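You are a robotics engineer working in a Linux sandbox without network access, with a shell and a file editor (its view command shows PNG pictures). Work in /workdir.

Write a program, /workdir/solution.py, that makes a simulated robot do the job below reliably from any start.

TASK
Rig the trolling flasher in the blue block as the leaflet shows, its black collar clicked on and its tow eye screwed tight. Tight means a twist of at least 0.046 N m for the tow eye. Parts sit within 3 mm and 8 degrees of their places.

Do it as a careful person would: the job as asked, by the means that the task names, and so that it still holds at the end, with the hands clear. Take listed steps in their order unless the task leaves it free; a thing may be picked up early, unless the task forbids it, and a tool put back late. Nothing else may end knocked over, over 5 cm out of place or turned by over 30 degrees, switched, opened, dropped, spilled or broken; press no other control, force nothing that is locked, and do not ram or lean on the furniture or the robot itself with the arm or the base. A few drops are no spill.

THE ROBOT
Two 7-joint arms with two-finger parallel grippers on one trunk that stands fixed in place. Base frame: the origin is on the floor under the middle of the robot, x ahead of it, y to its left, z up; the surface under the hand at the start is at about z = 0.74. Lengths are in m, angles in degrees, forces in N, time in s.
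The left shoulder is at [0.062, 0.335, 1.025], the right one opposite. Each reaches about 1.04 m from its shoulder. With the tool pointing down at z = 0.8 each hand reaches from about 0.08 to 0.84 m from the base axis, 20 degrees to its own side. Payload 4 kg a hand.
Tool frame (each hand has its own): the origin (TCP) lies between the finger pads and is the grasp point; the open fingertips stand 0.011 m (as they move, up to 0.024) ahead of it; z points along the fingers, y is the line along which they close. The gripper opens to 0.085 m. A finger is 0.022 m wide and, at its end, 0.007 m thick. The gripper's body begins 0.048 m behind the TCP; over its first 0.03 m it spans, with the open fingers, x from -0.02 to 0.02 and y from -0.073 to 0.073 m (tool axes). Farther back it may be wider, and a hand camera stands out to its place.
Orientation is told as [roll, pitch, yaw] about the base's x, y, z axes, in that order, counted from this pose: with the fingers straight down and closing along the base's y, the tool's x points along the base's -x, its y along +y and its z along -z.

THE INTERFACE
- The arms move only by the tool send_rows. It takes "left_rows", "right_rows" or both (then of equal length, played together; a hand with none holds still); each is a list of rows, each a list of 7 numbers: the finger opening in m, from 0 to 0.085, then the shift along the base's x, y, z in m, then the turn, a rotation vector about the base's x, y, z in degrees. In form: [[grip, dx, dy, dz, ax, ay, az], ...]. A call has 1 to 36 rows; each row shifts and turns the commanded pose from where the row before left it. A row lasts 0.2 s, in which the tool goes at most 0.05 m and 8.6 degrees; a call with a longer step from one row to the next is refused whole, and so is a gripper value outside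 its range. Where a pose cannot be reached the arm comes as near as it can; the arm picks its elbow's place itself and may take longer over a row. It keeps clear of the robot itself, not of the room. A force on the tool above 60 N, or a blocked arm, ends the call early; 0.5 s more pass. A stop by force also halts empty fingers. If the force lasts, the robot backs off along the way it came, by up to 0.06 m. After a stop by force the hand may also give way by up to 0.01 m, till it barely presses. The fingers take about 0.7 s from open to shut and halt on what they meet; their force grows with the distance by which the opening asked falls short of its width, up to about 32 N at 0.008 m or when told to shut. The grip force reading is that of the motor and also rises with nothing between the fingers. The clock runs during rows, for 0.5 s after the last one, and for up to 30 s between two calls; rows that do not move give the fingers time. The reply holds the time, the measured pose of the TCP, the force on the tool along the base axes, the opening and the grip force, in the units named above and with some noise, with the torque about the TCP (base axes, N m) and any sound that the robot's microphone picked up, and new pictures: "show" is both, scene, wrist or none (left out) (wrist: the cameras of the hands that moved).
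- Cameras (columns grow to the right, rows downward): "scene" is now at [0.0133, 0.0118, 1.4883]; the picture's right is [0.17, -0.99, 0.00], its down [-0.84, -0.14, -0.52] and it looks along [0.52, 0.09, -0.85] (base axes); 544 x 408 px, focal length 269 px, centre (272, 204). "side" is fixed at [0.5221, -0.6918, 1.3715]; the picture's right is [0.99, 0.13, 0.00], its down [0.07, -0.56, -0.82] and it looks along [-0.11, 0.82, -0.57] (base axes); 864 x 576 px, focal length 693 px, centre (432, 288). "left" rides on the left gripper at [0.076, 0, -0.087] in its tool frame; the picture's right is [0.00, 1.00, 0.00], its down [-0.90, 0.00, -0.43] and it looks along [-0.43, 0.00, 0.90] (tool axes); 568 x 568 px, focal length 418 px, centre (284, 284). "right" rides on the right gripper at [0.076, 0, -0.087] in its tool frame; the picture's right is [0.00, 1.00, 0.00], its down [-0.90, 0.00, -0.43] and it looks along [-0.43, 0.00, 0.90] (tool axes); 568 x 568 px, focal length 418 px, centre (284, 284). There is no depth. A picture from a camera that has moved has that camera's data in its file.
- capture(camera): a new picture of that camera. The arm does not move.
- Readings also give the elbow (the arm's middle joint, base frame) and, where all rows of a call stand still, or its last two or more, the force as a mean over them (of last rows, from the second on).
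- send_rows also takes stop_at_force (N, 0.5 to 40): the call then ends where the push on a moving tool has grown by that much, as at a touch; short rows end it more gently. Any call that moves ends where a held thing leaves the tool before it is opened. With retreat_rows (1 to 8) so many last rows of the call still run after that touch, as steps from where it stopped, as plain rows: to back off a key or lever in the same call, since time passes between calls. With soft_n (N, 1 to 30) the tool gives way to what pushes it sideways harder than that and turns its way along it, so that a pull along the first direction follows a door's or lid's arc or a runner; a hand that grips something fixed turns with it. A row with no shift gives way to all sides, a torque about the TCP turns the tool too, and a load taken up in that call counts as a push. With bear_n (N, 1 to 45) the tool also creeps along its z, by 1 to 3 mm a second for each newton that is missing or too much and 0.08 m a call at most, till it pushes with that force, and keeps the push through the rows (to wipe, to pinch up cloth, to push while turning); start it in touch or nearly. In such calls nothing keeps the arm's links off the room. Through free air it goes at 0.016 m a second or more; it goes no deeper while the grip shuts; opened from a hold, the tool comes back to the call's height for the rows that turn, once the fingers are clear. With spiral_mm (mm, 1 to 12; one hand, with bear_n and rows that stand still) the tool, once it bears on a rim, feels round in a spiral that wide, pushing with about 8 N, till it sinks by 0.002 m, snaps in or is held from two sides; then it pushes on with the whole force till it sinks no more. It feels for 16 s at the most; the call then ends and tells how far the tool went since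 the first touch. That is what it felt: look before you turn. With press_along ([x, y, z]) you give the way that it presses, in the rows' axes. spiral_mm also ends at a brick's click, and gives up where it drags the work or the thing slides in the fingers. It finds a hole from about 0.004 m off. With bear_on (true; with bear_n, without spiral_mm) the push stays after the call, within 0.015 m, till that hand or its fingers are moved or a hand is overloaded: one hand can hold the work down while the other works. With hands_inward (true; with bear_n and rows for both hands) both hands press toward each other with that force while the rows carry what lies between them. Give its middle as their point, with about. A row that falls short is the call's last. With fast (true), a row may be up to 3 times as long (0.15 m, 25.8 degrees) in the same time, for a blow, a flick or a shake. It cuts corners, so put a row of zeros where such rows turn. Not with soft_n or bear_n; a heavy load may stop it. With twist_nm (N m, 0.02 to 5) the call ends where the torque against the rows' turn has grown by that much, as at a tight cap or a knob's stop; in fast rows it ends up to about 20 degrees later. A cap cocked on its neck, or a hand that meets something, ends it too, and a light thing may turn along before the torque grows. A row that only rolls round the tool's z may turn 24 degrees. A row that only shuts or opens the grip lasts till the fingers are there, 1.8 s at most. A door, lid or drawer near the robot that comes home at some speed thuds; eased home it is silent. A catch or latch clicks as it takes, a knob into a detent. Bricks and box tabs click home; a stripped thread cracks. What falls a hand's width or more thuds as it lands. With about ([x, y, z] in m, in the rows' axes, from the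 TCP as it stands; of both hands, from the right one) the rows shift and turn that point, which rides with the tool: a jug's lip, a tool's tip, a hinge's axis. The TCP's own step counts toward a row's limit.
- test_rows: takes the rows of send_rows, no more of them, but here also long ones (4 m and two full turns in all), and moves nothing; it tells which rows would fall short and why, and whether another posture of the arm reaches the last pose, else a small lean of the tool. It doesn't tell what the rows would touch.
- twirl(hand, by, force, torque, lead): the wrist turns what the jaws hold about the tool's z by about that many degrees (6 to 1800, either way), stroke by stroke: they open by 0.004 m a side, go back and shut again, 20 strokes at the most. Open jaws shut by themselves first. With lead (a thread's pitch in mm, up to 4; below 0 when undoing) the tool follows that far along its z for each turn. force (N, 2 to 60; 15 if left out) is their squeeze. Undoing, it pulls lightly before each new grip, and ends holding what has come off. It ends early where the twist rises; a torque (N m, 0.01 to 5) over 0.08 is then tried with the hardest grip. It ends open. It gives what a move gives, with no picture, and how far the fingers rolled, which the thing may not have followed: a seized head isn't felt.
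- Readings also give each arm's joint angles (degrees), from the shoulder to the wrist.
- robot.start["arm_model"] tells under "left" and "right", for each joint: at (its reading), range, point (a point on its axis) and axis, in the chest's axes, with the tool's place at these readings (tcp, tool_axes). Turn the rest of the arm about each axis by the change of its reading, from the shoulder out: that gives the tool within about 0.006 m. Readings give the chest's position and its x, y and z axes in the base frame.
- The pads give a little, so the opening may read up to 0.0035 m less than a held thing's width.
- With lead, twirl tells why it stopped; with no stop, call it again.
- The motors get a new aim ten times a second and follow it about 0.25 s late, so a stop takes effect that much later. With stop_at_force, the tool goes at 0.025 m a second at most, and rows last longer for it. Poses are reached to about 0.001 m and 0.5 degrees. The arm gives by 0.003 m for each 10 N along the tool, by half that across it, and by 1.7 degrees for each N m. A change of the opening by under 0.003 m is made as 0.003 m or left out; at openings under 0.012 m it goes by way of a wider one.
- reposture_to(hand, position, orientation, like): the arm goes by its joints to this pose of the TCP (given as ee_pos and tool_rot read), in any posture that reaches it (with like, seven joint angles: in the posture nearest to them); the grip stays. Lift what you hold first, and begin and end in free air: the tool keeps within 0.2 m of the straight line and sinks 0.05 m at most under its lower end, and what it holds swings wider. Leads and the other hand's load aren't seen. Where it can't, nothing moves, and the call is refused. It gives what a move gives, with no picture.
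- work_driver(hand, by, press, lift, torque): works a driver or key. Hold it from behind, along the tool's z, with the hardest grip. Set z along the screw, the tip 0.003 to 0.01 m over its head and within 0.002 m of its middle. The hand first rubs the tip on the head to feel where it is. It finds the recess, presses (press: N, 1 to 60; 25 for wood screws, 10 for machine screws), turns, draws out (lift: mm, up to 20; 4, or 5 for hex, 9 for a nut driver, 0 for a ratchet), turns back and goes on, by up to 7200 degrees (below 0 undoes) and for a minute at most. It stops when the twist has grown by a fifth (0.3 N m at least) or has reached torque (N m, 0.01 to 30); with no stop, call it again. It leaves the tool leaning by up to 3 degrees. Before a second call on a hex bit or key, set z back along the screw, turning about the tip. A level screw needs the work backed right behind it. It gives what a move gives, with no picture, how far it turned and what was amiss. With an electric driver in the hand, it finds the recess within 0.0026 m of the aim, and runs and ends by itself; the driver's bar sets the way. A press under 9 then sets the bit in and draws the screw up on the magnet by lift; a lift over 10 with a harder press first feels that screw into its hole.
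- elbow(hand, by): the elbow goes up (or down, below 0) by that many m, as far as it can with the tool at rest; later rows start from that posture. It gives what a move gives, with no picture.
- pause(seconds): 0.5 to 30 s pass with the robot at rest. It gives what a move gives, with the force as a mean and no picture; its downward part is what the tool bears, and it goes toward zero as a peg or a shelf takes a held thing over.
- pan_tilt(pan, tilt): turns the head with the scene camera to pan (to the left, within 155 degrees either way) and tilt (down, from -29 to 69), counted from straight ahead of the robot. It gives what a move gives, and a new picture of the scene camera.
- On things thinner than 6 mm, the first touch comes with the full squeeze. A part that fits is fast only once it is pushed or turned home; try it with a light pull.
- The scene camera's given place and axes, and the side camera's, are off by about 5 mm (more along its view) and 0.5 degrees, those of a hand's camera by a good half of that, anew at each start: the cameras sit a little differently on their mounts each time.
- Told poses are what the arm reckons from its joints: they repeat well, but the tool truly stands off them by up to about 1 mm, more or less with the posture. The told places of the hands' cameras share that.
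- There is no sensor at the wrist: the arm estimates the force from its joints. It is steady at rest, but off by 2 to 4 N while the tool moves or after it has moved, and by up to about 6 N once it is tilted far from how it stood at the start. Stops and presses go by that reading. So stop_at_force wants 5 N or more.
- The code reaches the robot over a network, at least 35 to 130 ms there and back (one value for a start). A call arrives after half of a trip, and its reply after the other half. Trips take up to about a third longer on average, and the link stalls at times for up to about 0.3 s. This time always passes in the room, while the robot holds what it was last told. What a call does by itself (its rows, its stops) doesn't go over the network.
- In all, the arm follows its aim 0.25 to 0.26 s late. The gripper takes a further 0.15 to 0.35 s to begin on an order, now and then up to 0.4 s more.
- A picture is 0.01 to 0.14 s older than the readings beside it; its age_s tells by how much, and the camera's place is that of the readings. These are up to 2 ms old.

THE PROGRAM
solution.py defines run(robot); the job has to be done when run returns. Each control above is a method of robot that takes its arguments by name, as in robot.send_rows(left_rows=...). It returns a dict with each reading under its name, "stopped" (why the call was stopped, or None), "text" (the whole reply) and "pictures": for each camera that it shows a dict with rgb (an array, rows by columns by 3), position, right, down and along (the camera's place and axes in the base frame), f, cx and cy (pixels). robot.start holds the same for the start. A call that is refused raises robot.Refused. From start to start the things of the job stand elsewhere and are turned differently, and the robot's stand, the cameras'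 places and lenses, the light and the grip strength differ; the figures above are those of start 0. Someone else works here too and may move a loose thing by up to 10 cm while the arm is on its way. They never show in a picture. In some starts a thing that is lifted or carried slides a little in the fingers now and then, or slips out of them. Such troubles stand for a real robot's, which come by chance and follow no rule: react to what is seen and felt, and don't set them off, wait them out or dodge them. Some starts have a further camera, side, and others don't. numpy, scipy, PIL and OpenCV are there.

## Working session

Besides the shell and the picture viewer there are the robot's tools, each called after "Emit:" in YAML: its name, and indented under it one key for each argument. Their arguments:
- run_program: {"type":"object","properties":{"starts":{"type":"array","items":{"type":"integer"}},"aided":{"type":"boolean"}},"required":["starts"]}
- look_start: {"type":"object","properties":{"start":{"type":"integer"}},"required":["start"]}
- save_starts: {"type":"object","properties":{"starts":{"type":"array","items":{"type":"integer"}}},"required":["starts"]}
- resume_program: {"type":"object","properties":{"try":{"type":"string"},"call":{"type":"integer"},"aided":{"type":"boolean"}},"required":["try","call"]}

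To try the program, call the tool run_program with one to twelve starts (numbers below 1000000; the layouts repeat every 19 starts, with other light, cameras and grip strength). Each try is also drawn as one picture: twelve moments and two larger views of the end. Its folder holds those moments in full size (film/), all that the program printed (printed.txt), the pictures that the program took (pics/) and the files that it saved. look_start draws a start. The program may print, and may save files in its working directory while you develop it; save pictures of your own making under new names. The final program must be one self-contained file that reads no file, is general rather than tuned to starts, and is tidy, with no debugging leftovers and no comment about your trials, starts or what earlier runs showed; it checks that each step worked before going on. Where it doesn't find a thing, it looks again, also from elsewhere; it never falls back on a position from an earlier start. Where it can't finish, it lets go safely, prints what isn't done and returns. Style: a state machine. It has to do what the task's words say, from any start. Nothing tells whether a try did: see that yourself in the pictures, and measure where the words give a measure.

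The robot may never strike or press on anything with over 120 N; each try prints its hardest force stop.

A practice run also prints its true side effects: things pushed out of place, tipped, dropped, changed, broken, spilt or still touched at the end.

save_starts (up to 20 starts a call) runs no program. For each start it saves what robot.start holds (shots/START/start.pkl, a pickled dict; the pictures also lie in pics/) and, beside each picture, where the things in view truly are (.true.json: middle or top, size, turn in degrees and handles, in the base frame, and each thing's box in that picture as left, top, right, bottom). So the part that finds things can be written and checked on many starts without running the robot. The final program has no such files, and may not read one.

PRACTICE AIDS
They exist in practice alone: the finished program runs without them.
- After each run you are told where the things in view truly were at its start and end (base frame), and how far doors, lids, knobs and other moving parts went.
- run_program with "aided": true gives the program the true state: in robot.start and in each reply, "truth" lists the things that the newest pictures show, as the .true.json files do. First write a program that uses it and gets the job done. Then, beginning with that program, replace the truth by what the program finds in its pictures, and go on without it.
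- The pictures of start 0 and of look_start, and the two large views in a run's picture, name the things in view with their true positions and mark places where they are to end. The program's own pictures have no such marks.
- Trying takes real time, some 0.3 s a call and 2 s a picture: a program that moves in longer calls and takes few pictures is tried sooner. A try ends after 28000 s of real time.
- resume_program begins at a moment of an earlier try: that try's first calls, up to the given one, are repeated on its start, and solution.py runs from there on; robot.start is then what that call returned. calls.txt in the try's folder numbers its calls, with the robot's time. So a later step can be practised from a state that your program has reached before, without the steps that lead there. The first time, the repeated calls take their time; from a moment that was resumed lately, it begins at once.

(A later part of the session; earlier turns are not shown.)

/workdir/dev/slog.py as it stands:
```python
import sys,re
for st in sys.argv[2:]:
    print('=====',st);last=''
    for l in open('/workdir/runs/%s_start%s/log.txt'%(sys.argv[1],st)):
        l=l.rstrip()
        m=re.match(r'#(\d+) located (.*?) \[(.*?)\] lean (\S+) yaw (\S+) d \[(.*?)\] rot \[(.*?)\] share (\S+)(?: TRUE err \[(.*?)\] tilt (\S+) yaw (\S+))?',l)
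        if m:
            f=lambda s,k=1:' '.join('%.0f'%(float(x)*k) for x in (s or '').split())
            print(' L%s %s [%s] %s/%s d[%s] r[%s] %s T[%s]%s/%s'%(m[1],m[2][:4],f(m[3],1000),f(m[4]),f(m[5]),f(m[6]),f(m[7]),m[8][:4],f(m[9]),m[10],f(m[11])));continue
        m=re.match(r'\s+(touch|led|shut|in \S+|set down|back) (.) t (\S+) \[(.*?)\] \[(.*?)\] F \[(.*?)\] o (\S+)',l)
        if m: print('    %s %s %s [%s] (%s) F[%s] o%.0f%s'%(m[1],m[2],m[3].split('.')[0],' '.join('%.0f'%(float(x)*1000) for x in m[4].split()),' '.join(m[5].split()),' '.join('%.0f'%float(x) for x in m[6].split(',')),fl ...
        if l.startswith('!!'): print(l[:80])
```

```bash
cd /workdir; python3 dev/slog.py 032 201 | head -60; ls runs/032_start201 | head -30; cat dev/dbg.py
```

```text
===== 201
 L021 leaf [559 -410 834] 0/1 d[0 -0 -1] r[0 -0 1] 0.78 T[-2 -0 0]1/0
    shut r 79 [560 -410 852] (1 -8) F[-1 -1 1] o1
!! DROP leaf [-0.028  0.029  0.   ] t 82.8
!! Step 1: dropped on purpose.
 L041 leaf [630 -369 760] 93/109 d[1 -0 1] r[-2 -1 -0] 0.81 T[-1 -0 1]94/109
!! FORCED DRAG
 L045 tow  [669 -321 748] 101/-33 d[0 -0 2] r[30 29 11] 0.67 T[]None/
    shut r 204 [664 -329 768] (-122 -16) F[-1 -2 2] o12
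    set down r 230 [373 99 781] (105 62) F[-1 -3 3] o12
    touch r 262 [602 -379 784] (-71 0) F[-3 2 4] o48
    led r 270 [614 -427 779] (-21 0) F[1 3 8] o49
    led r 271 [611 -438 779] (-21 0) F[-2 6 8] o49
 L049 leaf [576 -391 758] 90/113 d[-48 20 0] r[130 -125 -0] 0.75 T[-1 3 -3]94/115
 L050 leaf [630 -369 760] 94/115 d[55 23 2] r[72 -161 -2] 0.79 T[-1 1 1]94/115
    touch r 323 [600 -375 786] (-65 -12) F[-0 1 4] o48
    led r 326 [609 -385 783] (-55 -12) F[-2 1 5] o48
 L052 leaf [632 -368 758] 90/114 d[-6 6 0] r[-0 -0 -10] 0.69 T[-1 2 -3]94/115
 L053 leaf [631 -370 760] 90/114 d[-0 -2 2] r[34 15 0] 0.70 T[-1 -0 -1]94/115
    touch r 372 [604 -381 786] (-65 -25) F[-1 -1 3] o48
    led r 379 [613 -410 781] (-26 -25) F[-5 1 8] o49
 L055 leaf [628 -367 759] 95/109 d[1 18 1] r[-2 4 -45] 0.79 T[-0 1 1]94/109
 L056 leaf [628 -368 760] 94/109 d[-0 -0 1] r[-0 -1 -0] 0.84 T[-1 1 1]94/109
    touch r 427 [600 -377 786] (-30 0) F[0 1 1] o0
    led r 431 [608 -378 785] (-30 0) F[-2 -2 6] o0
 L059 leaf [628 -368 761] 90/107 d[-10 -1 3] r[0 0 -1] 0.81 T[-0 1 0]94/109
    touch r 465 [600 -376 786] (-30 0) F[-1 2 2] o4
    led r 469 [608 -377 786] (-30 0) F[-1 0 1] o4 STOP
 L062 leaf [628 -367 759] 94/109 d[-10 1 1] r[0 5 2] 0.79 T[-0 1 0]94/109
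!! Step 1: the leaf does not come to lie as it should.
 L081 leaf [628 -368 760] 94/108 d[-0 -0 1] r[-0 -1 -0] 0.83 T[-0 1 1]94/109
    touch r 558 [600 -377 786] (0 0) F[-1 -0 2] o0
    led r 561 [610 -377 785] (0 0) F[-2 -0 5] o0
 L084 leaf [628 -368 760] 94/109 d[-10 -0 2] r[-0 4 0] 0.79 T[-1 1 1]94/109
    touch r 593 [600 -378 786] (0 0) F[1 1 2] o0
    led r 596 [609 -377 785] (0 0) F[-3 -1 9] o0
 L087 leaf [628 -367 760] 94/109 d[-10 0 2] r[-0 4 0] 0.79 T[-1 1 1]94/109
    touch r 632 [601 -377 786] (0 0) F[-2 -1 4] o10
    led r 636 [609 -376 785] (0 -1) F[-1 -0 8] o0
 L090 leaf [628 -368 761] 93/108 d[-10 -0 3] r[-1 3 -0] 0.79 T[-1 1 2]94/109
 L091 leaf [628 -368 760] 94/108 d[-0 -0 -1] r[2 2 0] 0.83 T[-1 0 1]94/109
    touch r 680 [600 -377 786] (0 0) F[-1 -2 3] o0
    led r 684 [609 -377 785] (0 0) F[-4 -0 8] o0
 L094 leaf [628 -368 760] 94/109 d[-10 0 2] r[-1 4 0] 0.80 T[-1 1 1]94/109
    touch r 718 [600 -377 786] (0 0) F[0 -0 2] o0
    led r 722 [610 -377 785] (0 0) F[-2 1 6] o0
 L097 leaf [628 -368 759] 94/109 d[-10 0 1] r[-0 4 0] 0.79 T[-1 1 0]94/109
    touch r 755 [601 -377 786] (0 0) F[-2 1 1] o0
    led r 758 [608 -377 785] (0 -1) F[-4 -0 8] o0
 L100 leaf [628 -368 759] 94/109 d[-10 0 1] r[0 5 0] 0.79 T[-1 1 0]94/109
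    touch r 790 [601 -377 786] (0 0) F[-1 -0 3] o0
    led r 794 [610 -377 785] (0 -1) F[-3 0 8] o0
 L103 leaf [628 -368 759] 95/109 d[-10 -0 1] r[0 5 0] 0.79 T[-1 1 0]94/109
    touch r 826 [600 -378 786] (0 0) F[-3 -0 2] o0
    led r 829 [607 -377 786] (0 0) F[-2 1 2] o0 STOP
 L106 leaf [629 -368 760] 94/108 d[-10 -0 2] r[-1 4 -0] 0.79 T[-0 1 1]94/109
    touch r 869 [601 -377 786] (0 0) F[1 -1 2] o0
    led r 872 [609 -377 785] (0 0) F[-3 1 8] o0
!! Step 1: the leaf does not come to lie as it should.
 L128 leaf [629 -368 759] 94/108 d[-10 0 1] r[-1 4 0] 0.78 T[-1 1 1]94/109
calls.txt
ck_0000.st
ck_0016.st
ck_0019.st
ck_0029.st
ck_0031.st
ck_0049.st
ck_0053.st
ck_0059.st
ck_0064.st
ck_0073.st
ck_0085.st
ck_0088.st
ck_0094.st
ck_0106.st
ck_0109.st
ck_0112.st
ck_0122.st
ck_0126.st
ck_0129.st
ck_0137.st
ck_0140.st
ck_0149.st
ck_0152.st
ck_0155.st
ck_0175.st
ck_0179.st
ck_0188.st
ck_0191.st
ck_0199.st


# ---- development helpers
import pickle, os, io
np.set_printoptions(precision=4,suppress=True,linewidth=160)
def say(*a):
    print(*a,file=open('log.txt','a'))
def keep(view,name):
    cv2.imwrite(name+'.png',view.rgb[...,::-1])
    pickle.dump(dict(f=view.f,cx=view.centre[0]+.5,cy=view.centre[1]+.5,cam=(view.camera.p,view.camera.R),tool=None if view.tool is None else (view.tool.p,view.tool.R),opening=view.opening),open(name+'.pkl','wb'))
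def loadv(name):
    name=name[:-4] if name[-4:] in('.png','.pkl') else name
    d=pickle.load(open(name+'.pkl','rb'));d['rgb']=cv2.imread(name+'.png')[...,::-1].copy()
    return View(d,Pose(*d['cam']),d['tool'] and Pose(*d['tool']),d['opening'])
_n=[0]
def note(tag,thing,prior,share,views):
    _n[0]+=1
    if thing is None:
        say('#%03d'%_n[0],tag,'NOTHING')
        for i,v in enumerate(views): keep(v,'v%03d%s_%s_nothing'%(_n[0],'abcdefghijklmnopqrstuvwxyz'[i],tag))
        return
    k=thing.kind;h=UP*k.hold
    d='' if prior is None else 'd %s rot %s'%(np.round((thing.pose(h)-prior(h))/MM,1),np.round(np.degrees(rotvec(thing.pose.R@prior.R.T)),1))
    say('#%03d'%_n[0],tag,k.name,np.round(thing.pose(h),4),'lean %.1f yaw %.1f'%(lean(thing.pose.axis),thing.pose.yaw),d,'share %.3f'%share,truth_of(tag,thing))
    for i,v in enumerate(views):
        name='v%03d%s_%s_%s'%(_n[0],'abcdefghijklmnopqrstuvwxyz'[i],tag.replace(' ',''),k.name.replace(' ',''))
        keep(v,name);pickle.dump((k.name,thing.pose.p,thing.pose.R,None if prior is None else (prior.p,prior.R)),open(name+'.fit','wb'))
_T={}
_NAMES={'green rig bead':'green bead','red rig bead':'red bead','rotor leaf':'leaf','flasher shaft':'shaft','star collar':'collar'}
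def truth_of(tag,thing):
    try:
        pose=_T['arm'].pose@thing.pose if tag in('held','slid') else thing.pose
        name='shaft' if thing.kind.name=='rod' else thing.kind.name
        m=pose(KINDS[name].shape.middle)
        c=[t for t in _T.get('truth') or [] if _NAMES.get(t['name'],t['name'])==name and 'centre' in t]
        if not c or tag=='survey': return ''
        t=min(c,key=lambda t:norm(m-t['centre']))
        return 'TRUE err %s tilt %s yaw %s'%(np.round((m-t['centre'])/MM,1),t.get('tilt'),t.get('yaw'))
    except Exception as e: return repr(e)
def log(a,tag='',tgt=None):
    r=a.reply;n=a.name;_T['arm']=a
    say('   ',tag,n[0],'t',r['t'],np.round(a.pose.p,4),np.round(hand_angles(a.pose.R)).astype(int),'F',r[n+'_force'],'o',r[n+'_opening'],'' if tgt is None else np.round((a.pose.p-tgt.p)*1000,1),(r.get('stopped') or '')[:40],extra(r))
def extra(r):
    return ' | '.join(l for l in r.get('text','').splitlines() if not l.startswith(('t:','left_','right_','chest','head pan','stopped','hardest')) and 'joints allow' not in l)[:200]
class Counted:
    def __init__(s,robot,n=0): s._r=robot;s.n=n;s.start=robot.start;s.Refused=robot.Refused
    def __getattr__(s,k):
        f=getattr(s._r,k)
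        def g(**kw):
            try: r=f(**kw)
            except s.Refused as e:
                say('    [REFUSED %s]'%k,str(e)[:300],{a:np.round(b,2).tolist() if isinstance(b,list) else b for a,b in kw.items() if 'rows' not in a});raise
            s.n+=1
            if r.get('pictures') and r.get('truth'):
                _T['truth']=r['truth'];pickle.dump((s.n,r.get('t'),r['truth']),open('truth.log','ab'))
            if k in('send_rows','reposture_to','elbow','twirl'):
                pickle.dump((s.n,k,kw,{a:b for a,b in r.items() if a not in('pictures','truth')}),open('moves.log','ab'))
                if r['stopped'] and 'as much as was asked' not in r['stopped']: say('    [STOP %d]'%s.n,r['stopped'][:200],r['left_elbow'],r['right_elbow'])
                if 'heard' in r['text']: say('    [%d t=%s]'%(s.n,r['t']),[l for l in r['text'].splitlines() if 'heard' in l])
            return r
        return g
_SHAPES=lambda:{**{k:v for k,v in globals().items() if isinstance(v,Shape)},**{'stand%d'%i:v for i,v in enumerate(STANDS.values())}}
class _P(pickle.Pickler):
    def persistent_id(s,o):
        if isinstance(o,Counted): return ('robot',)
        if isinstance(o,Kind) and o.name in KINDS: return ('kind',o.name)
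        if isinstance(o,Shape):
            for k,v in _SHAPES().items():
                if v is o: return ('s',k)
        if isinstance(o,type) and globals().get(o.__name__) is o: return ('g',o.__name__)
def checkpoint(job,state):
    if state is None: return
    job._state=state.__name__;job._n=_n[0]
    for a in job.arms: a.reply={k:v for k,v in a.reply.items() if k not in('pictures','truth','arm_model')}
    _P(open('ck_%04d.st'%job.robot.n,'wb')).dump(job)
    say('== ck',job.robot.n,state.__name__,len(job.rig),job.part and job.part.kind.name,'t',max(a.reply['t'] for a in job.arms))
    if len(job.rig)>=UNTIL: raise SystemExit
def load_state(path,robot):
    class U(pickle.Unpickler):
        def persistent_load(s,i): return robot if i[0]=='robot' else KINDS[i[1]] if i[0]=='kind' else _SHAPES()[i[1]] if i[0]=='s' else globals().get(i[1],Rigger)
    job=U(open(path,'rb')).load();_n[0]=job._n
    return job,getattr(job,job._state)
UNTIL=99
```

```bash
cd /workdir; sed -n 150,332p src/b_arm.py; grep -n "LEAF\b\|RACK\|STANDS\|^STAR" src/c_shapes.py
```

```text
        for _ in range(3):
            miss = ((pixels(x) - target) * normals).sum(1)
            weight = np.clip(strength / 0.02, 0, 1) / np.sqrt(1 + (4 * miss / reach) ** 2) / 0.4
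            x = refine(lambda x: ((pixels(x) - target) * normals).sum(1) * weight, x, sigma, 1)
    return CAMERA_MOUNT.nudged(x)


class Chain:
    """Kinematics of one arm, to tell in advance what it can reach and where its elbow will go."""

    def __init__(self, start, name):
        model = start["arm_model"][name]
        chest = Pose(start["chest position"], np.array(start["chest axes"]).T)
        self.zero, self.limits = np.array(model["at"]), np.array(model["range"])
        self.points, self.axes = chest(model["point"]), unit(np.array(model["axis"]) @ chest.R.T)
        self.tool = chest @ Pose(model["tcp"], Rotation.from_matrix(np.array(model["tool_axes"]).T).as_matrix())
        self.shoulder = self.points[1]

    def forward(self, q):
        """The tool's pose, and a point and the axis of each joint."""
        R, t = np.eye(3), np.zeros(3)
        points, axes = np.zeros((7, 3)), np.zeros((7, 3))
        for i, angle in enumerate(np.radians(q - self.zero)):
            points[i], axes[i] = R @ self.points[i] + t, R @ self.axes[i]
            R = R @ turn(self.axes[i] * angle)
            t = points[i] - R @ self.points[i]
        return Pose(t, R) @ self.tool, points, axes

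    def wrist(self, pose):
        """The wrist's place for a tool pose, from the shoulder."""
        return pose.p - 0.31 * pose.axis - self.shoulder

    def solve(self, q, pose, rounds, free=1.0):
        """The joint angles nearest to q that give a pose, or None."""
        for _ in range(rounds):
            tool, points, axes = self.forward(q)
            error = np.r_[pose.p - tool.p, 0.3 * rotvec(pose.R @ tool.R.T)]
            if norm(error) < 4e-4:
                return q
            J = np.vstack([np.cross(axes, tool.p - points).T, 0.3 * axes.T]) * free
            dq = np.degrees(J.T @ np.linalg.solve(J @ J.T + 2e-5 * np.eye(6), error))
            q = q + dq * min(1, 30 / abs(dq).max())
        return None

    def within(self, q):
        """Whether the joints are off their stops, the wrist is bent the usual way and the upper arm is not far back."""
        return np.all((q > self.limits[:, 0] + 4) & (q < self.limits[:, 1] - 3)) and q[5] > 8 and q[1] > -20

    def postures(self, pose):
        """Joint angles for a pose, those with the elbow highest first."""
        wrist = self.wrist(pose)
        for swivel in (0, 20, -20, 45, -45) if 0.265 < norm(wrist) < 0.728 else ():
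            seed = np.array([azimuth(wrist) * self.axes[0, 2] + 0.7 * swivel, 35, swivel, 100, 0, 50, 0])
            q = self.solve(seed, pose, 25, np.arange(7) != 2)
            if q is not None and wrap(q[5]) < 0:
                q = self.solve(q * [1, 1, 1, 1, 1, -1, 1] + [0, 0, 0, 0, 180, 0, 180], pose, 6)
            if q is not None and self.within(wrap(q)):
                yield wrap(q)

    def follow(self, q, poses):
        """The joint angles along a path of small steps; None if it meets a stop or whips the arm round."""
        track = []
        for pose in poses:
            last, q = q, self.solve(q, pose, 6)
            if q is None or not self.within(q) or (track and abs(q - last).max() > 13):
                return None
            track.append(q)
        return track

    def hops(self, a, b):
        """Stops on the straight way by the joints from a to b, between which the tool neither swings wide nor sags."""
        places = np.array([self.forward(q)[0].p for q in np.linspace(a, b, 9)])
        swings = norm(places - np.linspace(places[0], places[-1], 9)).max()
        if swings < 0.12 and places[[0, -1], 2].min() - places[:, 2].min() < 0.03 and abs(b - a).max() < 165:
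            return [b]
        return self.hops(a, (a + b) / 2) + self.hops((a + b) / 2, b)

    def lifted(self, q, height):
        """A posture like q with the tool at a height at least, drawn toward the shoulder if that is out of reach."""
        pose = self.forward(q)[0]
        pose = pose.shifted(UP * max(0.0, height - pose.p[2]))
        while norm(self.wrist(pose)) > 0.71:
            pose = pose.shifted(-0.01 * unit(self.wrist(pose) * [1, 1, 0]))
        return self.solve(q, pose, 25)


class Arm:
    """One arm with its gripper and camera. Rows are steps of the commanded pose, which is kept as aim."""

    def __init__(self, robot, name):
        self.robot, self.name = robot, name
        self.chain = Chain(robot.start, name)
        self.mount = CAMERA_MOUNT
        self.load, self.held, self.lost, self.width = None, None, None, 0.0
        self.read(robot.start)
        self.aim, self.grip = self.pose, min(OPEN, self.opening)
        self.heard = ""

    def read(self, reply):
        self.reply = reply
        angles = Rotation.from_euler("xyz", reply[self.name + "_tool_rot"], degrees=True)
        self.pose = Pose(reply[self.name + "_ee_pos"], angles.as_matrix() @ FINGERS_DOWN)
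        self.opening = reply[self.name + "_opening"]
        self.joints = np.array(reply[self.name + "_joint angles"])

    def rows(self, poses, step=0.045, turn_step=8.0):
        rows, last = [], self.aim
        for pose in poses:
            change = np.r_[pose.p - last.p, np.degrees(rotvec(pose.R @ last.R.T))]
            count = int(np.ceil(max(norm(change[:3]) / step, norm(change[3:]) / turn_step, 1e-9)))
            rows += [[self.grip, *map(float, change / count)]] * count
            last = pose
        return rows

    def move(self, *poses, step=0.045, turn_step=8.0, rest=0, show=None, **options):
        """Moves through poses and tells whether it got to the last."""
        rows = self.rows(poses, step, turn_step) + [[self.grip, 0, 0, 0, 0, 0, 0]] * rest
        for first in range(0, len(rows), 36):
            batch = rows[first:first + 36]
            if show and first + 36 >= len(rows):
                options["show"] = show
            self.read(self.robot.send_rows(**{self.name + "_rows": batch}, **options))
            self.heard += self.reply["text"]
            for row in batch:
                self.aim = self.aim.nudged(np.r_[row[1:4], np.radians(row[4:])])
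            astray = norm(self.pose.p - self.aim.p) > 6 * MM or norm(rotvec(self.pose.R @ self.aim.R.T)) > 0.04
            if self.reply["stopped"] or astray or "bear_n" in options:
                self.aim = self.pose
                self.check_load()
                return False
            self.check_load()
        return True

    def press(self, force, way, *poses, rest=4, turn_step=0.7):
        """Pushes along a way, also while it moves slowly through poses."""
        self.move(*poses, step=0.004, turn_step=turn_step, rest=rest, bear_n=force, press_along=list(map(float, way)))

    def take_stock(self):
        """Reads anew where the arm is, after a call that was broken off."""
        self.read(self.robot.pause(seconds=0.5))
        self.aim = self.pose

    def check_load(self):
        if self.load and self.opening < max(self.width / 2, self.width - 5 * MM):
            name, self.load, self.lost = self.load.kind.name, None, self.pose @ self.held
            raise Trouble("the %s slipped from the fingers" % name)

    def settle(self, pose, point=(0, 0, 0), rise=9 * MM):
        """Comes down to a pose again and again, aiming off till a point of the tool stands where it should."""
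        offset = np.zeros(3)
        for _ in range(4):
            aim = pose.shifted(offset)
            self.move(aim.shifted([2 * MM, 2 * MM, rise]),
                      *[aim.shifted(UP * rise * k / 6) for k in (3, 2, 1, 0)], rest=1)
            miss = pose(point) - self.pose(point)
            if norm(miss[:2]) < 0.35 * MM:
                break
            offset += 0.8 * np.clip(miss, -2 * MM, 2 * MM)

    def slide(self, by, step=0.045, **options):
        return self.move(self.aim.shifted(by), step=step, **options)

    def set_grip(self, opening, rest=2):
        self.grip = float(np.clip(opening, 0, OPEN))
        self.move(rest=rest)

    def reposture(self, pose, joints):
        angles = Rotation.from_matrix(pose.R @ FINGERS_DOWN).as_euler("xyz", degrees=True)
        try:
            self.read(self.robot.reposture_to(hand=self.name, position=pose.p.tolist(), orientation=angles.tolist(),
                                              like=joints.tolist()))
        except self.robot.Refused:
            return False
        self.aim = pose if norm(pose.p - self.pose.p) < 4 * MM else self.pose
        self.check_load()
        return True

    def look(self, *poses, **options):
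        """A picture of the hand's camera, taken at rest after the given move."""
        self.move(*poses, rest=2, show="wrist", **options)
        pictures = self.reply["pictures"]
        picture = pictures.get(self.name) or self.robot.capture(camera=self.name)["pictures"][self.name]
        return View(picture, self.pose @ self.mount, self.pose, self.opening)
234:STAR = Shape(Sheet(star_rim(), Pose(UP * 0.8 * MM), bore=22))
235:STAR_ROUND = Shape(Round([(60, 0), (60, 1.2)]))
236:LEAF = Shape(Sheet(leaf_rim(), Pose(R=ON_EDGE)))
245:STANDS = {
251:    LEAF: Shape(Box((-16, -22.5, -6), (16, 22.5, 0)), Box((-14, -4, 0), (14, 4, 16))),
```

```bash
cd /workdir; sed -n 195,262p src/c_shapes.py; cat dev/show.py; ls runs/032_start201 | grep -E "v0(41|49|50|55|56|59)"; sed -n 1,75p src/b_arm.py
```

```text
def star_half_width(out):
    return 90 - np.sqrt(60.1 ** 2 - out ** 2)


def leaf_half_width(out):
    return np.sqrt(59.4 ** 2 - out ** 2) - 43.9


def star_rim():
    out = np.linspace(-39.3, 39.3, 15)
    return np.concatenate([np.c_[star_half_width(out), out] @ spin(angle)[:2, :2].T for angle in (0, 90, 180, 270)])


def leaf_rim():
    z = np.linspace(0, 80, 17)
    half = leaf_half_width(z - 40)
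    return np.r_[np.c_[half, z], np.c_[-half, z][-2:0:-1]]


ON_EDGE = turn([np.pi / 2, 0, 0])
BORE = 2.35
BEAD = Shape(Round([(4.4, 0), (5.9, 1.5), (6.5, 3.8), (6.5, 6.2), (5.9, 8.5), (4.4, 10)], BORE))
KEEL = Shape(Round([(7, 0), (9, 2.2), (9, 13.8), (7, 16)], BORE),
             face=Shape(Round([(9, 13.8), (7, 16)], BORE, crease=40)))
BUSH = Shape(Round([(12.5, 0), (13, 0.5), (13, 7.2), (12.2, 8)], BORE, (0.7, 0)),
             Round([(7.2, 8), (7.2, 17), (6.3, 18)], BORE, (0, 0.7)))
COLLAR = Shape(Round([(12.4, 0), (13, 0.6), (13, 6.9), (12.4, 7.5)], 7.5, (0.5, 0.5)))
CARRIER = Shape(Round([(7.5, 0), (7.5, 33.3), (6.8, 34)], BORE),
                *[Box((7, -3.35, 0), (35.5, 3.35, 21), Pose(R=spin(angle))) for angle in (0, 90, 180, 270)],
                *[Sheet([(11.5, -1.7), (33, -1.7), (33, 1.7), (11.5, 1.7)], Pose(UP * 21 * MM, spin(angle)))
                  for angle in (0, 90, 180, 270)])
TUBE = Shape(Round([(5, 0), (5.5, 0.5), (5.5, 50.3), (5, 50.8)], BORE))
HOOD = Shape(Round([(31, 0), (31, 8.3), (30.3, 9)], BORE, (0.7, 0)),
             Round([(7.8, 9), (7.8, 18.3), (7.1, 19)], BORE, (0, 0.7)))
CONE = Shape(Round([(9.5, 0), (10, 0.5), (10, 7.5), (5.5, 15)], BORE), face=Shape(Round([(5.5, 13), (5.5, 15)], BORE)))
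EYE = Shape(Round([(6, 0), (6.4, 2.5), (6.4, 9.5), (3.5, 11.8)]),
            Round([(5.7, -1), (6.4, -0.4), (6.4, 0.4), (5.7, 1)], 4.4, (0, 0), Pose([0, 0, 17 * MM], ON_EDGE)))
STAR = Shape(Sheet(star_rim(), Pose(UP * 0.8 * MM), bore=22))
STAR_ROUND = Shape(Round([(60, 0), (60, 1.2)]))
LEAF = Shape(Sheet(leaf_rim(), Pose(R=ON_EDGE)))
TAB = Shape(Box((-5.7, -2, 0), (5.7, 2, 22)), Round([(5, 22), (5, 25)]))
SHAFT = Shape(*TAB.pieces, Rod(25, 223))
BLOCK = Shape(Box((-50, -35, 0), (50, 35, 22)))
EASEL = Pose(R=pitch(-68))
LEAFLET = Shape(Sheet([(0, -210), (60, -210), (60, 210), (0, 210)], EASEL))
BOARD = Shape(Box((-150, -380, -18), (150, 380, 0)))

# What belongs to a thing and stays when it is taken, in that thing's frame.
STANDS = {
    LEAFLET: Shape(*[Sheet([(-3, y), (305, y), (305, y + 115), (-3, y + 115)], EASEL) for y in range(-230, 230, 115)]),
    BLOCK: Shape(*[Box((near, -24, 0), (near + 12, 24, 8), Pose(R=spin(90 * k)))
                   for k, near in enumerate((50, 35, 50, 35))]),
    SHAFT: Shape(*[Box((top, -half, z - 6), (14, half, z + 6)) for top, half in ((2, 15), (-7, 5)) for z in (94, 164)]),
    STAR: Shape(Round([(14, -20), (14, 0)]), Round([(7, 0), (7, 8)])),
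    LEAF: Shape(Box((-16, -22.5, -6), (16, 22.5, 0)), Box((-14, -4, 0), (14, 4, 16))),
    TUBE: Shape(Round([(2.2, 0), (2.2, 12)]))}


def hand_boxes(opening):
    """The hand as boxes in the tool frame: pads, fingers, links, body, camera and wrist."""
    face, tip = opening / 2 / MM, fingertip(opening) / MM
    sided = [((-11, face, tip - 37.5), (11, face + 6.5, tip)),
             ((-8, face + 6, tip - 22), (8, face + 13, tip - 2)),
             ((-14, face + 1, tip - 50), (14, face + 20, tip - 22)),
             ((-20, min(face, 8), -62), (20, face / 2 + 46, tip - 47))]
    boxes = sided + [((a[0], -b[1], a[2]), (b[0], -a[1], b[2])) for a, b in sided]
"""show.py RUN glob... : overlays of noted fits"""
exec(open('/workdir/dev/env.py').read())
import argparse
a=argparse.ArgumentParser();a.add_argument('run');a.add_argument('pats',nargs='+');a.add_argument('-c',type=int,default=6);a.add_argument('-s',type=int,default=300);a.add_argument('-f',action='store_true');a.add_argument('-z',type=float,default=1)
a.add_argument('-n',type=int,default=99);a=a.parse_args();r,_,st=a.run.partition(':');ds=[d for x in (st.split(',') if st else ['*']) for d in sorted(glob.glob('/workdir/runs/%s_start%s'%(r.zfill(3),x)))]
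fs=[f for d in ds for f in sorted({f for p in a.pats for f in glob.glob(d+'/v*%s*.fit'%p)})[:a.n]];ims=[]
for f in fs:
    n,p,R,_=pickle.load(open(f,'rb'));v=loadv(f[:-4]);P=Pose(p,R)
    if '_held_' in f: v=v.in_hand()
    sh=Shape(Rod(150,222.5)) if n=='rod' else KINDS[n].shape
    if a.f:
        im=v.rgb.copy()
        for u in seen_edges(sh,P,v)[1]: cv2.circle(im,tuple(np.round(u*16).astype(int)),10,(0,255,255),-1,cv2.LINE_AA,4)
        im=cv2.resize(im,(a.s,a.s),interpolation=cv2.INTER_AREA)
    else:
        if n=='rod': sh.middle=UP*.21;sh.radius=.02
        im=overlay(v,sh,P,s=a.s,half=int(a.z*(min(260,sh.radius*v.f/v.camera.local(P(sh.middle))[2]*1.25)+8)))
    cv2.putText(im,f.split('_start')[1].split('/')[0]+' '+os.path.basename(f)[1:-4],(2,12),0,.42,(255,255,0),1,cv2.LINE_AA);ims.append(im)
mont(ims,'/tmp/m.png',a.c)
v041a_located_leaf.fit
v041a_located_leaf.pkl
v041a_located_leaf.png
v041b_located_leaf.fit
v041b_located_leaf.pkl
v041b_located_leaf.png
v049a_located_leaf.fit
v049a_located_leaf.pkl
v049a_located_leaf.png
v049b_located_leaf.fit
v049b_located_leaf.pkl
v049b_located_leaf.png
v050a_located_leaf.fit
v050a_located_leaf.pkl
v050a_located_leaf.png
v050b_located_leaf.fit
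v050b_located_leaf.pkl
v050b_located_leaf.png
v055a_located_leaf.fit
v055a_located_leaf.pkl
v055a_located_leaf.png
v055b_located_leaf.fit
v055b_located_leaf.pkl
v055b_located_leaf.png
v056a_located_leaf.fit
v056a_located_leaf.pkl
v056a_located_leaf.png
v056b_located_leaf.fit
v056b_located_leaf.pkl
v056b_located_leaf.png
v059a_located_leaf.fit
v059a_located_leaf.pkl
v059a_located_leaf.png
v059b_located_leaf.fit
v059b_located_leaf.pkl
v059b_located_leaf.png


# ---------------------------------------------------------------- pictures

def sample(img, uv):
    shape = uv.shape[:-1]
    flat = uv.reshape(shape[0], -1, 2).astype(np.float32)
    got = cv2.remap(img, flat[..., 0], flat[..., 1], cv2.INTER_LINEAR, borderMode=cv2.BORDER_REPLICATE)
    return got.reshape(*shape, -1)


def segment(a, b, count):
    """Points along a straight edge, and its direction at each."""
    a, b = np.array(a, float), np.array(b, float)
    return a + (np.arange(count)[:, None] + 0.5) / count * (b - a), np.tile(unit(b - a), (count, 1))


def stack(pieces):
    return tuple(np.concatenate(column) for column in zip(*pieces))


def refine(residuals, x, sigma, rounds=2, prior=None):
    """Gauss-Newton steps on residuals(x), with a prior of spread sigma."""
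    x, sigma = np.array(x, float), np.asarray(sigma, float)
    prior = np.zeros(len(x)) if prior is None else prior
    for _ in range(rounds):
        r = residuals(x)
        J = np.array([(residuals(x + step) - r) * 100 for step in np.diag(sigma) / 100]).T
        x -= sigma * np.linalg.solve(J.T @ J + np.eye(len(x)), J.T @ r + (x - prior) / sigma)
    return x


class View:
    """A picture with the pose of its camera (axes: right, down, along)."""

    def __init__(self, picture, camera, tool=None, opening=0.085):
        self.rgb = np.asarray(picture["rgb"])[..., :3]
        self.camera, self.tool, self.opening, self.bench = camera, tool, opening, None
        self.f = picture["f"]
        self.centre = np.array([picture["cx"], picture["cy"]]) - 0.5
        self.size = np.array(self.rgb.shape[1::-1])
        self.img = cv2.GaussianBlur((self.rgb.astype(np.float32) / 255) ** 0.6, (0, 0), 0.7)
        self.covered = finger_mask(self) if tool else np.zeros(self.rgb.shape[:2], np.uint8)

    def in_hand(self, held=Pose()):
        """The same picture, with its camera given in the frame of the tool or of what it holds."""
        view = copy.copy(self)
        view.camera, view.tool = (self.tool @ held).inverse() @ self.camera, held.inverse()
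        return view

    def project(self, points):
        q = self.camera.local(points)
        return q[..., :2] / np.maximum(q[..., 2:], 1e-3) * self.f + self.centre

    def pixels(self):
        return np.dstack(np.meshgrid(*map(np.arange, self.size)))

    def contains(self, uv, margin=3):
        return np.all((uv >= margin) & (uv < self.size - margin), axis=-1)

    def rays(self, uv):
        xy = (np.asarray(uv, float) - self.centre) / self.f
        return np.concatenate([xy, np.ones_like(xy[..., :1])], -1) @ self.camera.R.T

    def hit(self, uv, z):
        """Where pixels lie in the level plane at height z."""
        d = self.rays(uv)
        return self.camera.p + d * (z - self.camera.p[2]) / d[..., 2:]

    def outline(self, points, tangents):
        """Pixels of edge points, and the edges' normals there."""
        uv = self.project(points)
        return uv, unit(self.project(points + 1e-4 * tangents) - uv) @ QUARTER

    def contrast(self, uv, normals, reach, sign=None):
```

```bash
cd /workdir; for s in 202 203 205 207; do python3 dev/slog.py 032 $s | head -48; done
```

```text
===== 202
 L021 leaf [509 -260 834] 0/2 d[-1 0 -1] r[0 -0 3] 0.68 T[-2 -0 -0]1/0
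    shut r 90 [510 -261 851] (1 -8) F[3 1 2] o1
!! DROP leaf [-0.037  0.061  0.   ] t 97.7
!! Step 1: dropped on purpose.
 L041 leaf [589 -196 759] 94/95 d[0 0 1] r[-2 0 0] 0.81 T[-1 0 1]94/95
!! FORCED DRAG
 L045 core [524 -65 770] 0/-0 d[-0 0 1] r[-0 0 0] 0.84 T[-1 0 1]0/-90
    shut r 221 [513 -62 785] (-15 52) F[3 -1 3] o10
    set down r 247 [528 204 785] (100 54) F[4 2 -0] o10
    touch r 279 [559 -198 786] (0 0) F[2 0 3] o0
    led r 282 [564 -200 786] (0 0) F[3 -2 2] o4 STOP
 L051 leaf [589 -196 759] 94/95 d[-10 10 1] r[-1 4 0] 0.77 T[-1 -0 1]94/95
 L052 leaf [589 -196 759] 94/95 d[-0 0 0] r[-0 -0 -0] 0.81 T[-1 0 2]94/95
    touch r 330 [560 -198 785] (0 0) F[3 0 1] o0
    led r 334 [567 -209 785] (0 0) F[3 -1 -0] o0 STOP
 L056 leaf [589 -196 758] 95/95 d[-10 11 0] r[-0 5 0] 0.78 T[-0 -0 1]94/95
 L057 leaf [589 -196 759] 94/95 d[0 -0 0] r[0 -0 -0] 0.81 T[-0 -0 1]94/95
    touch r 380 [560 -198 786] (0 0) F[4 1 5] o3
    led r 384 [570 -208 784] (0 0) F[2 2 5] o0
 L061 leaf [590 -196 757] 98/96 d[-9 10 -1] r[-2 7 1] 0.72 T[-1 0 1]94/95
 L062 leaf [590 -196 759] 94/95 d[-0 -1 2] r[2 -4 -1] 0.80 T[-1 0 1]94/95
    touch r 427 [561 -199 785] (0 0) F[1 0 2] o0
    led r 430 [566 -203 786] (0 0) F[1 -0 4] o0 STOP
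 L066 leaf [590 -197 760] 94/94 d[-10 10 2] r[-1 4 -0] 0.77 T[-1 0 2]94/94
 L067 leaf [590 -197 759] 94/94 d[-0 -0 -0] r[0 -0 0] 0.80 T[-1 -0 1]94/94
    touch r 472 [560 -199 786] (0 0) F[3 1 2] o3
    led r 475 [565 -201 786] (0 0) F[4 -0 -0] o2 STOP
!! Step 1: the leaf does not come to lie as it should.
 L089 leaf [590 -197 759] 94/95 d[-10 10 1] r[-1 4 0] 0.78 T[-0 0 1]94/94
 L090 leaf [590 -197 758] 95/94 d[-0 0 -1] r[2 0 -0] 0.81 T[-1 0 1]94/94
    touch r 568 [561 -199 785] (0 0) F[2 -1 2] o0
    led r 571 [570 -207 784] (0 0) F[-1 3 8] o0
 L094 leaf [591 -198 760] 94/94 d[-9 9 2] r[-3 3 -0] 0.75 T[-1 0 2]94/94
 L095 leaf [591 -198 760] 94/94 d[-0 0 -1] r[3 1 0] 0.80 T[-1 0 2]94/94
    touch r 613 [561 -200 786] (0 0) F[2 1 -0] o0
    led r 616 [568 -205 785] (0 0) F[2 1 0] o4 STOP
 L099 leaf [591 -198 758] 95/94 d[-10 10 0] r[-0 5 0] 0.77 T[-1 0 1]94/94
 L100 leaf [591 -198 759] 94/94 d[0 0 1] r[0 -1 -0] 0.80 T[-1 0 1]94/94
    touch r 659 [561 -199 786] (0 0) F[1 2 3] o10
    led r 661 [565 -202 785] (0 0) F[3 2 0] o4 STOP
 L104 leaf [591 -197 759] 90/96 d[-10 10 1] r[-0 -0 1] 0.63 T[-1 -0 -1]94/94
 L105 leaf [591 -197 760] 90/95 d[0 -0 1] r[-0 0 -0] 0.66 T[-1 0 -0]94/94
    touch r 712 [561 -200 786] (0 0) F[4 0 2] o0
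    led r 715 [572 -209 784] (0 0) F[3 2 4] o0
 L109 leaf [592 -198 758] 90/95 d[-9 9 0] r[-0 -0 -0] 0.63 T[-0 -1 -2]94/94
 L110 leaf [592 -198 760] 90/95 d[0 0 2] r[-0 -0 -0] 0.65 T[0 -0 0]94/94
    touch r 758 [562 -201 785] (0 0) F[4 -0 2] o0
===== 203
 L021 leaf [459 -361 834] 0/0 d[0 -0 -1] r[0 -0 2] 0.69 T[-2 -1 0]1/0
    shut r 94 [460 -361 851] (0 -8) F[-1 1 0] o1
!! DROP leaf [-0.035  0.149  0.   ] t 101.8
!! Step 1: dropped on purpose.
 L041 leaf [506 -223 759] 90/47 d[44 -43 1] r[-23 -23 -174] 0.68 T[-1 -1 -2]91/46
!! FORCED DRAG
    touch r 204 [503 -219 785] (0 0) F[-0 -0 2] o0
    led r 207 [522 -228 783] (0 0) F[-2 1 6] o0
 L043 leaf [507 -224 760] 92/45 d[-19 9 2] r[-6 8 -2] 0.79 T[-0 -1 0]91/45
 L044 leaf [507 -224 760] 92/45 d[0 0 0] r[0 -0 0] 0.85 T[-0 -1 0]91/45
    touch r 253 [504 -220 785] (0 0) F[-1 0 -0] o0
    led r 256 [513 -228 784] (0 -1) F[1 -0 2] o4 STOP
 L046 leaf [507 -224 761] 92/45 d[-20 20 3] r[-5 7 -0] 0.81 T[-1 -0 1]91/45
 L047 leaf [507 -224 762] 91/45 d[0 0 1] r[-0 -0 0] 0.85 T[-1 -0 1]91/45
    touch r 299 [492 -199 787] (30 12) F[-1 0 -0] o0
    led r 303 [502 -210 787] (30 12) F[0 -1 0] o4 STOP
 L049 leaf [507 -226 761] 92/43 d[-21 18 3] r[-4 7 -2] 0.81 T[-0 -1 1]91/43
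 L050 leaf [507 -226 762] 92/43 d[-0 -0 1] r[-0 -0 0] 0.85 T[-1 -1 1]91/43
    touch r 351 [487 -204 786] (60 0) F[1 1 -0] o0
    led r 354 [494 -208 787] (60 0) F[0 1 0] o4 STOP
 L053 leaf [514 -234 762] 90/44 d[-3 2 4] r[-21 22 2] 0.75 T[-0 -1 0]91/44
    touch r 393 [488 -217 784] (44 -12) F[-1 -2 1] o48
    led r 401 [508 -251 781] (-5 -12) F[1 2 5] o48
    led r 403 [506 -261 781] (-16 -12) F[-1 4 8] o48
 L056 leaf [506 -239 761] 92/29 d[2 52 3] r[0 11 45] 0.82 T[-0 0 0]91/29
 L057 leaf [476 -188 758] 91/30 d[-31 51 -3] r[146 84 -52] 0.65 T[-1 -1 -2]91/29
    touch r 452 [504 -235 786] (0 0) F[-1 -2 2] o4
    led r 454 [514 -236 785] (0 0) F[-2 -2 7] o3
 L060 leaf [507 -237 761] 92/29 d[21 -49 3] r[-154 -88 14] 0.79 T[-1 -1 1]91/29
!! Step 1: the leaf does not come to lie as it should.
 L088 leaf [506 -237 761] 92/29 d[-0 -0 -0] r[-1 2 0] 0.79 T[-1 -1 1]91/29
    touch r 590 [487 -213 784] (29 -12) F[1 -1 1] o48
    led r 598 [508 -220 781] (-21 -12) F[1 -4 6] o46
    led r 600 [508 -208 781] (-31 -12) F[2 -4 5] o49
 L090 leaf [512 -229 762] 90/38 d[15 7 4] r[-1 7 69] 0.79 T[-1 0 1]89/38
 L091 leaf [509 -228 756] 91/37 d[-3 1 -6] r[-5 10 -2] 0.69 T[-3 2 -4]89/38
    touch r 648 [491 -204 783] (36 0) F[1 -0 2] o48
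    led r 655 [512 -205 780] (-3 0) F[-1 -2 7] o49
 L093 leaf [513 -231 759] 90/26 d[4 4 1] r[0 0 30] 0.88 T[-1 0 0]90/27
    touch r 685 [500 -204 780] (26 0) F[-0 1 -0] o48
    led r 692 [511 -216 780] (-13 0) F[-0 -4 6] o49
 L095 leaf [505 -245 759] 90/-4 d[2 -2 1] r[0 -0 9] 0.89 T[-1 -1 0]90/-4
    touch r 727 [507 -214 780] (-4 0) F[-0 -2 0] o48
    led r 731 [518 -207 780] (-24 0) F[-0 -3 7] o49
 L097 leaf [506 -234 761] 86/-23 d[2 -2 3] r[13 44 4] 0.64 T[-0 0 -0]90/-20
    touch r 770 [521 -207 783] (-19 -38) F[-1 -1 0] o48
    led r 778 [526 -250 782] (-69 -38) F[-3 1 6] o49
===== 205
 L021 leaf [610 -410 834] 0/0 d[-0 -0 -0] r[0 -0 2] 0.74 T[-1 -0 0]1/0
    shut r 83 [611 -410 851] (1 -8) F[0 0 -0] o1
!! DROP leaf [-0.053  0.135  0.   ] t 91.0
!! Step 1: dropped on purpose.
 L041 leaf [591 -264 760] 90/-86 d[2 1 -1] r[180 9 0] 0.81 T[0 0 -1]87/-87
!! FORCED DRAG
    touch r 174 [537 -267 784] (0 0) F[-0 2 0] o0
    led r 178 [504 -268 782] (-1 0) F[1 2 0] o4 STOP
 L043 leaf [589 -267 761] 90/-89 d[38 -3 3] r[-0 0 -3] 0.78 T[-1 1 0]87/-89
 L044 leaf [588 -267 760] 90/-89 d[-1 -0 -2] r[-0 -0 -0] 0.74 T[-2 1 -1]87/-89
    touch r 232 [558 -267 785] (0 0) F[0 1 1] o0
    led r 235 [550 -268 785] (0 0) F[2 1 7] o0
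 L048 leaf [589 -267 764] 87/-89 d[11 0 6] r[4 -3 0] 0.76 T[-1 1 2]87/-89
    touch r 269 [559 -267 786] (0 0) F[0 2 0] o0
    led r 272 [551 -267 785] (0 0) F[3 1 7] o0
 L052 leaf [589 -267 764] 87/-89 d[10 -0 6] r[4 -3 -0] 0.74 T[-1 1 2]87/-89
    touch r 304 [559 -267 786] (0 0) F[-0 0 1] o0
    led r 307 [551 -267 785] (0 1) F[3 2 7] o0
 L056 leaf [589 -267 764] 88/-89 d[10 0 6] r[5 -2 0] 0.75 T[0 1 2]87/-89
    touch r 343 [560 -268 786] (0 0) F[0 2 -0] o0
    led r 345 [552 -267 785] (0 1) F[4 2 8] o0
 L060 leaf [588 -267 760] 90/-90 d[9 -0 2] r[-0 -0 -1] 0.78 T[-1 1 -1]87/-89
    touch r 387 [558 -267 786] (0 0) F[-0 0 0] o0
    led r 390 [551 -267 785] (0 1) F[3 1 8] o0
 L064 leaf [588 -267 760] 90/-89 d[10 0 2] r[-0 -0 0] 0.77 T[-1 1 -1]87/-89
    touch r 430 [557 -267 785] (0 0) F[-0 0 1] o0
    led r 434 [551 -267 785] (0 0) F[2 0 6] o0
 L068 leaf [589 -267 765] 87/-89 d[11 0 7] r[4 -3 0] 0.76 T[-0 1 2]87/-89
 L069 leaf [588 -267 764] 87/-89 d[-0 -0 -1] r[-1 0 -1] 0.79 T[-0 1 2]87/-89
!! Step 1: the leaf does not come to lie as it should.
 L088 leaf [588 -267 764] 88/-89 d[-0 0 -1] r[1 1 0] 0.78 T[-1 1 1]87/-89
    touch r 528 [558 -267 786] (0 0) F[0 1 -0] o0
    led r 531 [552 -267 785] (0 1) F[3 1 8] o0
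 L092 leaf [588 -267 760] 90/-89 d[10 -0 2] r[-0 -0 -0] 0.81 T[-1 1 -1]87/-89
    touch r 570 [558 -267 786] (0 0) F[-0 1 1] o0
    led r 573 [550 -267 785] (0 0) F[0 3 7] o0
 L096 leaf [588 -267 761] 90/-89 d[10 0 3] r[-0 -0 0] 0.75 T[-1 1 -0]87/-89
    touch r 613 [558 -267 786] (0 0) F[0 1 2] o0
    led r 616 [550 -266 785] (0 0) F[1 1 7] o0
 L100 leaf [590 -266 764] 89/-88 d[12 1 6] r[2 -1 1] 0.76 T[1 1 2]87/-89
 L101 leaf [590 -266 764] 89/-88 d[-0 -0 -0] r[-0 0 -0] 0.77 T[1 1 2]87/-89
    shut r 648 [558 -268 794] (1 -4) F[1 -0 20] o8
!! Step 1: the leaf is not between the fingers.
 L120 leaf [591 -267 764] 87/-76 d[1 -1 1] r[2 -2 12] 0.74 T[-1 1 2]87/-76
    touch r 717 [562 -274 786] (0 0) F[1 1 0] o0
    led r 720 [557 -274 786] (0 1) F[-0 2 2] o4 STOP
 L124 leaf [591 -266 760] 90/-75 d[10 1 2] r[-0 -0 1] 0.80 T[-0 1 -1]87/-76
===== 207
 L021 disc [490 299 779] 2/-0 d[0 -1 0] r[-0 -2 -0] 0.71 T[0 -1 -0]0/-90
    shut r 93 [490 292 793] (90 52) F[1 0 2] o60
!! DROP disc star [-0.077 -0.062  0.   ] t 98.2
!! Step 1: dropped on purpose.
 L041 disc [413 234 759] 0/0 d[-0 -0 -1] r[0 -0 1] 0.62 T[-0 -0 -0]0/-90
!! FORCED DRAG
    touch l 211 [435 210 783] (0 0) F[1 2 0] o0
    led l 216 [408 239 783] (0 0) F[5 -3 9] o0
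 L043 disc [383 262 759] 0/0 d[0 -1 1] r[0 0 -0] 0.64 T[0 0 -0]0/-90
    touch l 262 [380 257 782] (60 -12) F[1 -0 2] o48
    led l 270 [349 311 781] (10 -12) F[3 -1 8] o49
    led l 277 [337 364 781] (-40 -12) F[2 -1 7] o49
 L045 disc [328 339 759] 0/44 d[-15 -23 1] r[0 -0 144] 0.63 T[0 1 -0]0/-136
 L046 disc [328 338 759] 0/44 d[-0 -1 -0] r[-0 -0 -0] 0.64 T[0 0 -0]0/-136
    touch l 344 [328 339 783] (-50 -25) F[1 1 0] o48
    led l 351 [337 386 782] (-20 -25) F[3 -1 8] o49
    led l 353 [337 404 783] (-10 -25) F[2 0 10] o49
 L048 disc [342 386 759] 0/56 d[4 -17 6] r[19 -5 -28] 0.60 T[-0 -0 -0]0/-124
 L049 disc [342 385 758] 0/57 d[1 -1 -0] r[-0 0 1] 0.62 T[0 -1 -1]0/-124
    touch l 414 [336 385 782] (0 -12) F[2 2 2] o48
    led l 420 [337 400 782] (30 -12) F[0 -0 8] o48
 L051 disc [344 399 755] 16/77 d[2 -4 1] r[4 -4 -9] 0.49 T[0 -1 -2]17/-103
    touch l 467 [338 398 782] (10 -12) F[2 1 -1] o48
    led l 470 [337 401 782] (20 -12) F[1 -0 7] o48
 L053 disc [346 403 755] 17/81 d[2 0 2] r[2 -3 -5] 0.49 T[1 -1 -0]16/-99
 L054 disc [346 403 754] 15/82 d[-0 0 -1] r[2 1 -0] 0.54 T[1 -1 -2]16/-99
    touch l 545 [340 402 782] (10 -12) F[2 1 2] o48
    led l 549 [368 401 781] (20 -12) F[-0 2 5] o49
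 L056 disc [368 405 752] 14/7 d[-8 2 -1] r[6 -26 -81] 0.50 T[0 -1 -2]16/-83
    touch l 595 [364 401 782] (40 -12) F[2 1 -1] o48
    led l 598 [391 400 775] (40 -12) F[0 1 4] o47
!! Step 1: the disc star does not come to lie as it should.
 L077 disc [372 406 755] 18/5 d[1 0 2] r[-2 -1 0] 0.54 T[0 0 0]16/-85
    shut l 700 [373 404 770] (95 34) F[1 2 -0] o60
!! EXPERIMENT disc star RECOVERED t 703.2
    back l 710 [487 293 794] (60 53) F[1 2 3] o60
 L079 leaf [510 -311 834] 1/0 d[-1 -1 0] r[0 -1 2] 0.65 T[-0 -0 0]1/0
    shut r 740 [510 -310 852] (0 -7) F[0 -1 2] o1
!! DROP leaf [-0.052  0.027  0.   ] t 744.5
!! Step 1: dropped on purpose.
 L099 leaf [557 -279 761] 120/-180 d[54 -2 -19] r[-65 1 -162] 0.67 T[1 -1 -1]113/-180
    shut r 824 [551 -280 789] (2 -20) F[-1 -1 1] o1
    set down r 838 [423 -167 794] (-24 10) F[0 -0 1] o1
 L100 leaf [435 -185 758] 90/66 d[-5 -10 -15] r[83 -36 -0] 0.81 T[-0 0 -0]90/67
 L101 leaf [436 -185 759] 90/66 d[0 -0 0] r[0 -0 0] 0.84 T[0 0 0]90/67
    touch r 890 [408 -172 780] (-114 0) F[1 1 3] o48
    led r 898 [408 -223 780] (-63 0) F[-0 2 7] o48
```

```bash
cd /workdir; cat dev/d21.py | head -90; ls -d runs/021*; grep -h -i -B1 -A4 "pinch" runs/021_start*/log.txt | cut -c1-170 | head -90
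```

```text
import builtins
def print(*a,**k):
    if 'file' in k: builtins.print(*a,**k)
    else: say('!!',*a)
def truths(job):
    return [t for t in _T['truth']]
class Trial(Rigger):
    def next_part(self): return self.drops
    def drops(self):
        self.troubles=self.handlings=0
        if not hasattr(self,'todo'):
            rng=np.random.default_rng(int(self.block.pose.p[0]*1e6));L=self.bench.loose
            self.todo=sorted([t for t in L if t.shape is LEAF],key=lambda t:t.middle[1])
            rest=[t for t in L if t.stands and t.shape in(BUSH,CONE,HOOD,CARRIER)];rng.shuffle(rest)
            self.todo+=[t for t in L if t.shape in(TUBE,)]+rest[:2]+[t for t in L if t.shape in(SHAFT,STAR)]
        if not self.todo: return self.after
        self.part=self.todo.pop(0);return self.approach
    def can_rig(self,arm): return True
    def recover(self):
        self.arm.load=None;self.arm.set_grip(.05);self.leave(self.arm);return self.drops
    def place(self): return self.drop
    def drop(self):
        a=self.arm;rng=np.random.default_rng(int(a.reply['t']*10));h=rng.choice([.04,.08,.15,.22] if self.part.shape not in (LEAF,SHAFT) else [.045,.09])
        for _ in range(30):
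            s=rng.uniform(0.1,.8);p=a.aim.p*(1-s)+self.block.pose.p*s
            if self.part.shape is LEAF: p=p+[rng.uniform(-.16,-.04),rng.uniform(-.1,.1),0]
            goal=Pose(at_height(p,self.source.p[2]+h),a.aim.R)
            if self.clear(a,[goal],.02) and self.go(a,goal): break
        where=(a.pose@a.held)(self.part.shape.middle);a.load=None;a.grip=OPEN;a.heard=''
        a.move(a.aim.shifted([*rng.normal(0,.008,2),.03]),step=.008,rest=5)
        say('DROP',self.part.kind.name,h,where);self.bench.loose.remove(self.part)
        return self.drops
    def after(self):
        V=self.sweep(0);T=[]
        for i,v in enumerate(V): keep(v,'s%d'%i)
        for a in self.arms: self.park(a)
        from_log=[];f=open('truth.log','rb')
        while True:
            try: from_log.append(pickle.load(f))
            except EOFError: break
        for _,_,tr in from_log[-len(V):]: T+=[t for t in tr if not any(t['name']==u['name'] and norm(np.array(t['centre'])-u['centre'])<.002 for u in T)]
        self.T=T;pickle.dump((T,len(V)),open('after.pkl','wb'))
        for t in T: say('AFTER',t['name'],t['centre'],t['yaw'],t['tilt'])
        self.bench.fixtures+=[Body(Shape(Round([(20,0),(20,35)])),Pose(at_height(t['centre'],BOARD_Z))) for t in T if t['name'] not in('rotor leaf','disc star','flasher shaft')]
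        return self.flats
    def flats(self):
        F=[t for t in self.T if t['name']=='rotor leaf' and abs(t['tilt']-90)<2 and .757<t['centre'][2]<.761];a=self.arm=self.arms[0]
        k0=int(a.reply['t'])
        for k,t in enumerate(F):
            kind=(k+k0)%4;c=at_height(t['centre'],BOARD_Z);tilt=(0,40,0,0)[kind];op=(.036,.036,.036,.025)[kind];a.set_grip(op)
            for az in sorted([t['yaw']+(90 if kind<3 else 0),t['yaw']+(-90 if kind<3 else 180)],key=lambda z:abs(wrap(z))):
                pose=pinching(c,hand(az,tilt),np.array([-PAD_HALF*(tilt>0),0,fingertip(op)]))
                if self.clear(a,[pose.shifted(UP*z) for z in (.004,.04)],.002) and self.go(a,pose.shifted(UP*.04),[pose]): break
            else: continue
            keep(a.look(),'flat%d_%d_a'%(kind,k))
            a.settle(pose.shifted(UP*.008));a.slide(-UP*.012,step=.001,stop_at_force=6);log(a,'FLAT %d touch'%kind,pose)
            if kind<3:
                if kind==2: a.press(12,-UP);a.grip=0;a.press(12,-UP,rest=6)
                else: a.set_grip(0,rest=4)
                log(a,'closed',pose);v=a.look(a.aim.shifted(UP*.03),step=.005);log(a,'lifted',pose)
                a.move(pose.shifted(UP*.006));a.set_grip(op)
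            else:
                d=unit((self.bench.board.p-c)*[1,0,0])*.04
                a.move(a.aim.shifted(d),step=.003,bear_n=6);log(a,'slid %s'%d,pose);v=a.look(a.aim.shifted(UP*.03),step=.005)
            keep(v,'flat%d_%d_b'%(kind,k));say('FLATRES',kind,t['centre'],t['yaw'],min([(u['centre'],u['yaw'],u['tilt']) for u in _T['truth'] if u['name']=='rotor leaf'] or [([0,0,0],)],key=lambda u:norm(np.array(u[0])-t['centre'])))
            a.slide(UP*.03)
        return None
def run(robot):
    robot=Counted(robot);job=Trial(robot)
    try: job.run()
    except SystemExit: pass
    except Exception:
        import traceback;say(traceback.format_exc()[-900:])
runs/021_start43
runs/021_start44
runs/021_start46
runs/021_start48
runs/021_start49
runs/021_start51
runs/021_start53
runs/021_start56
```

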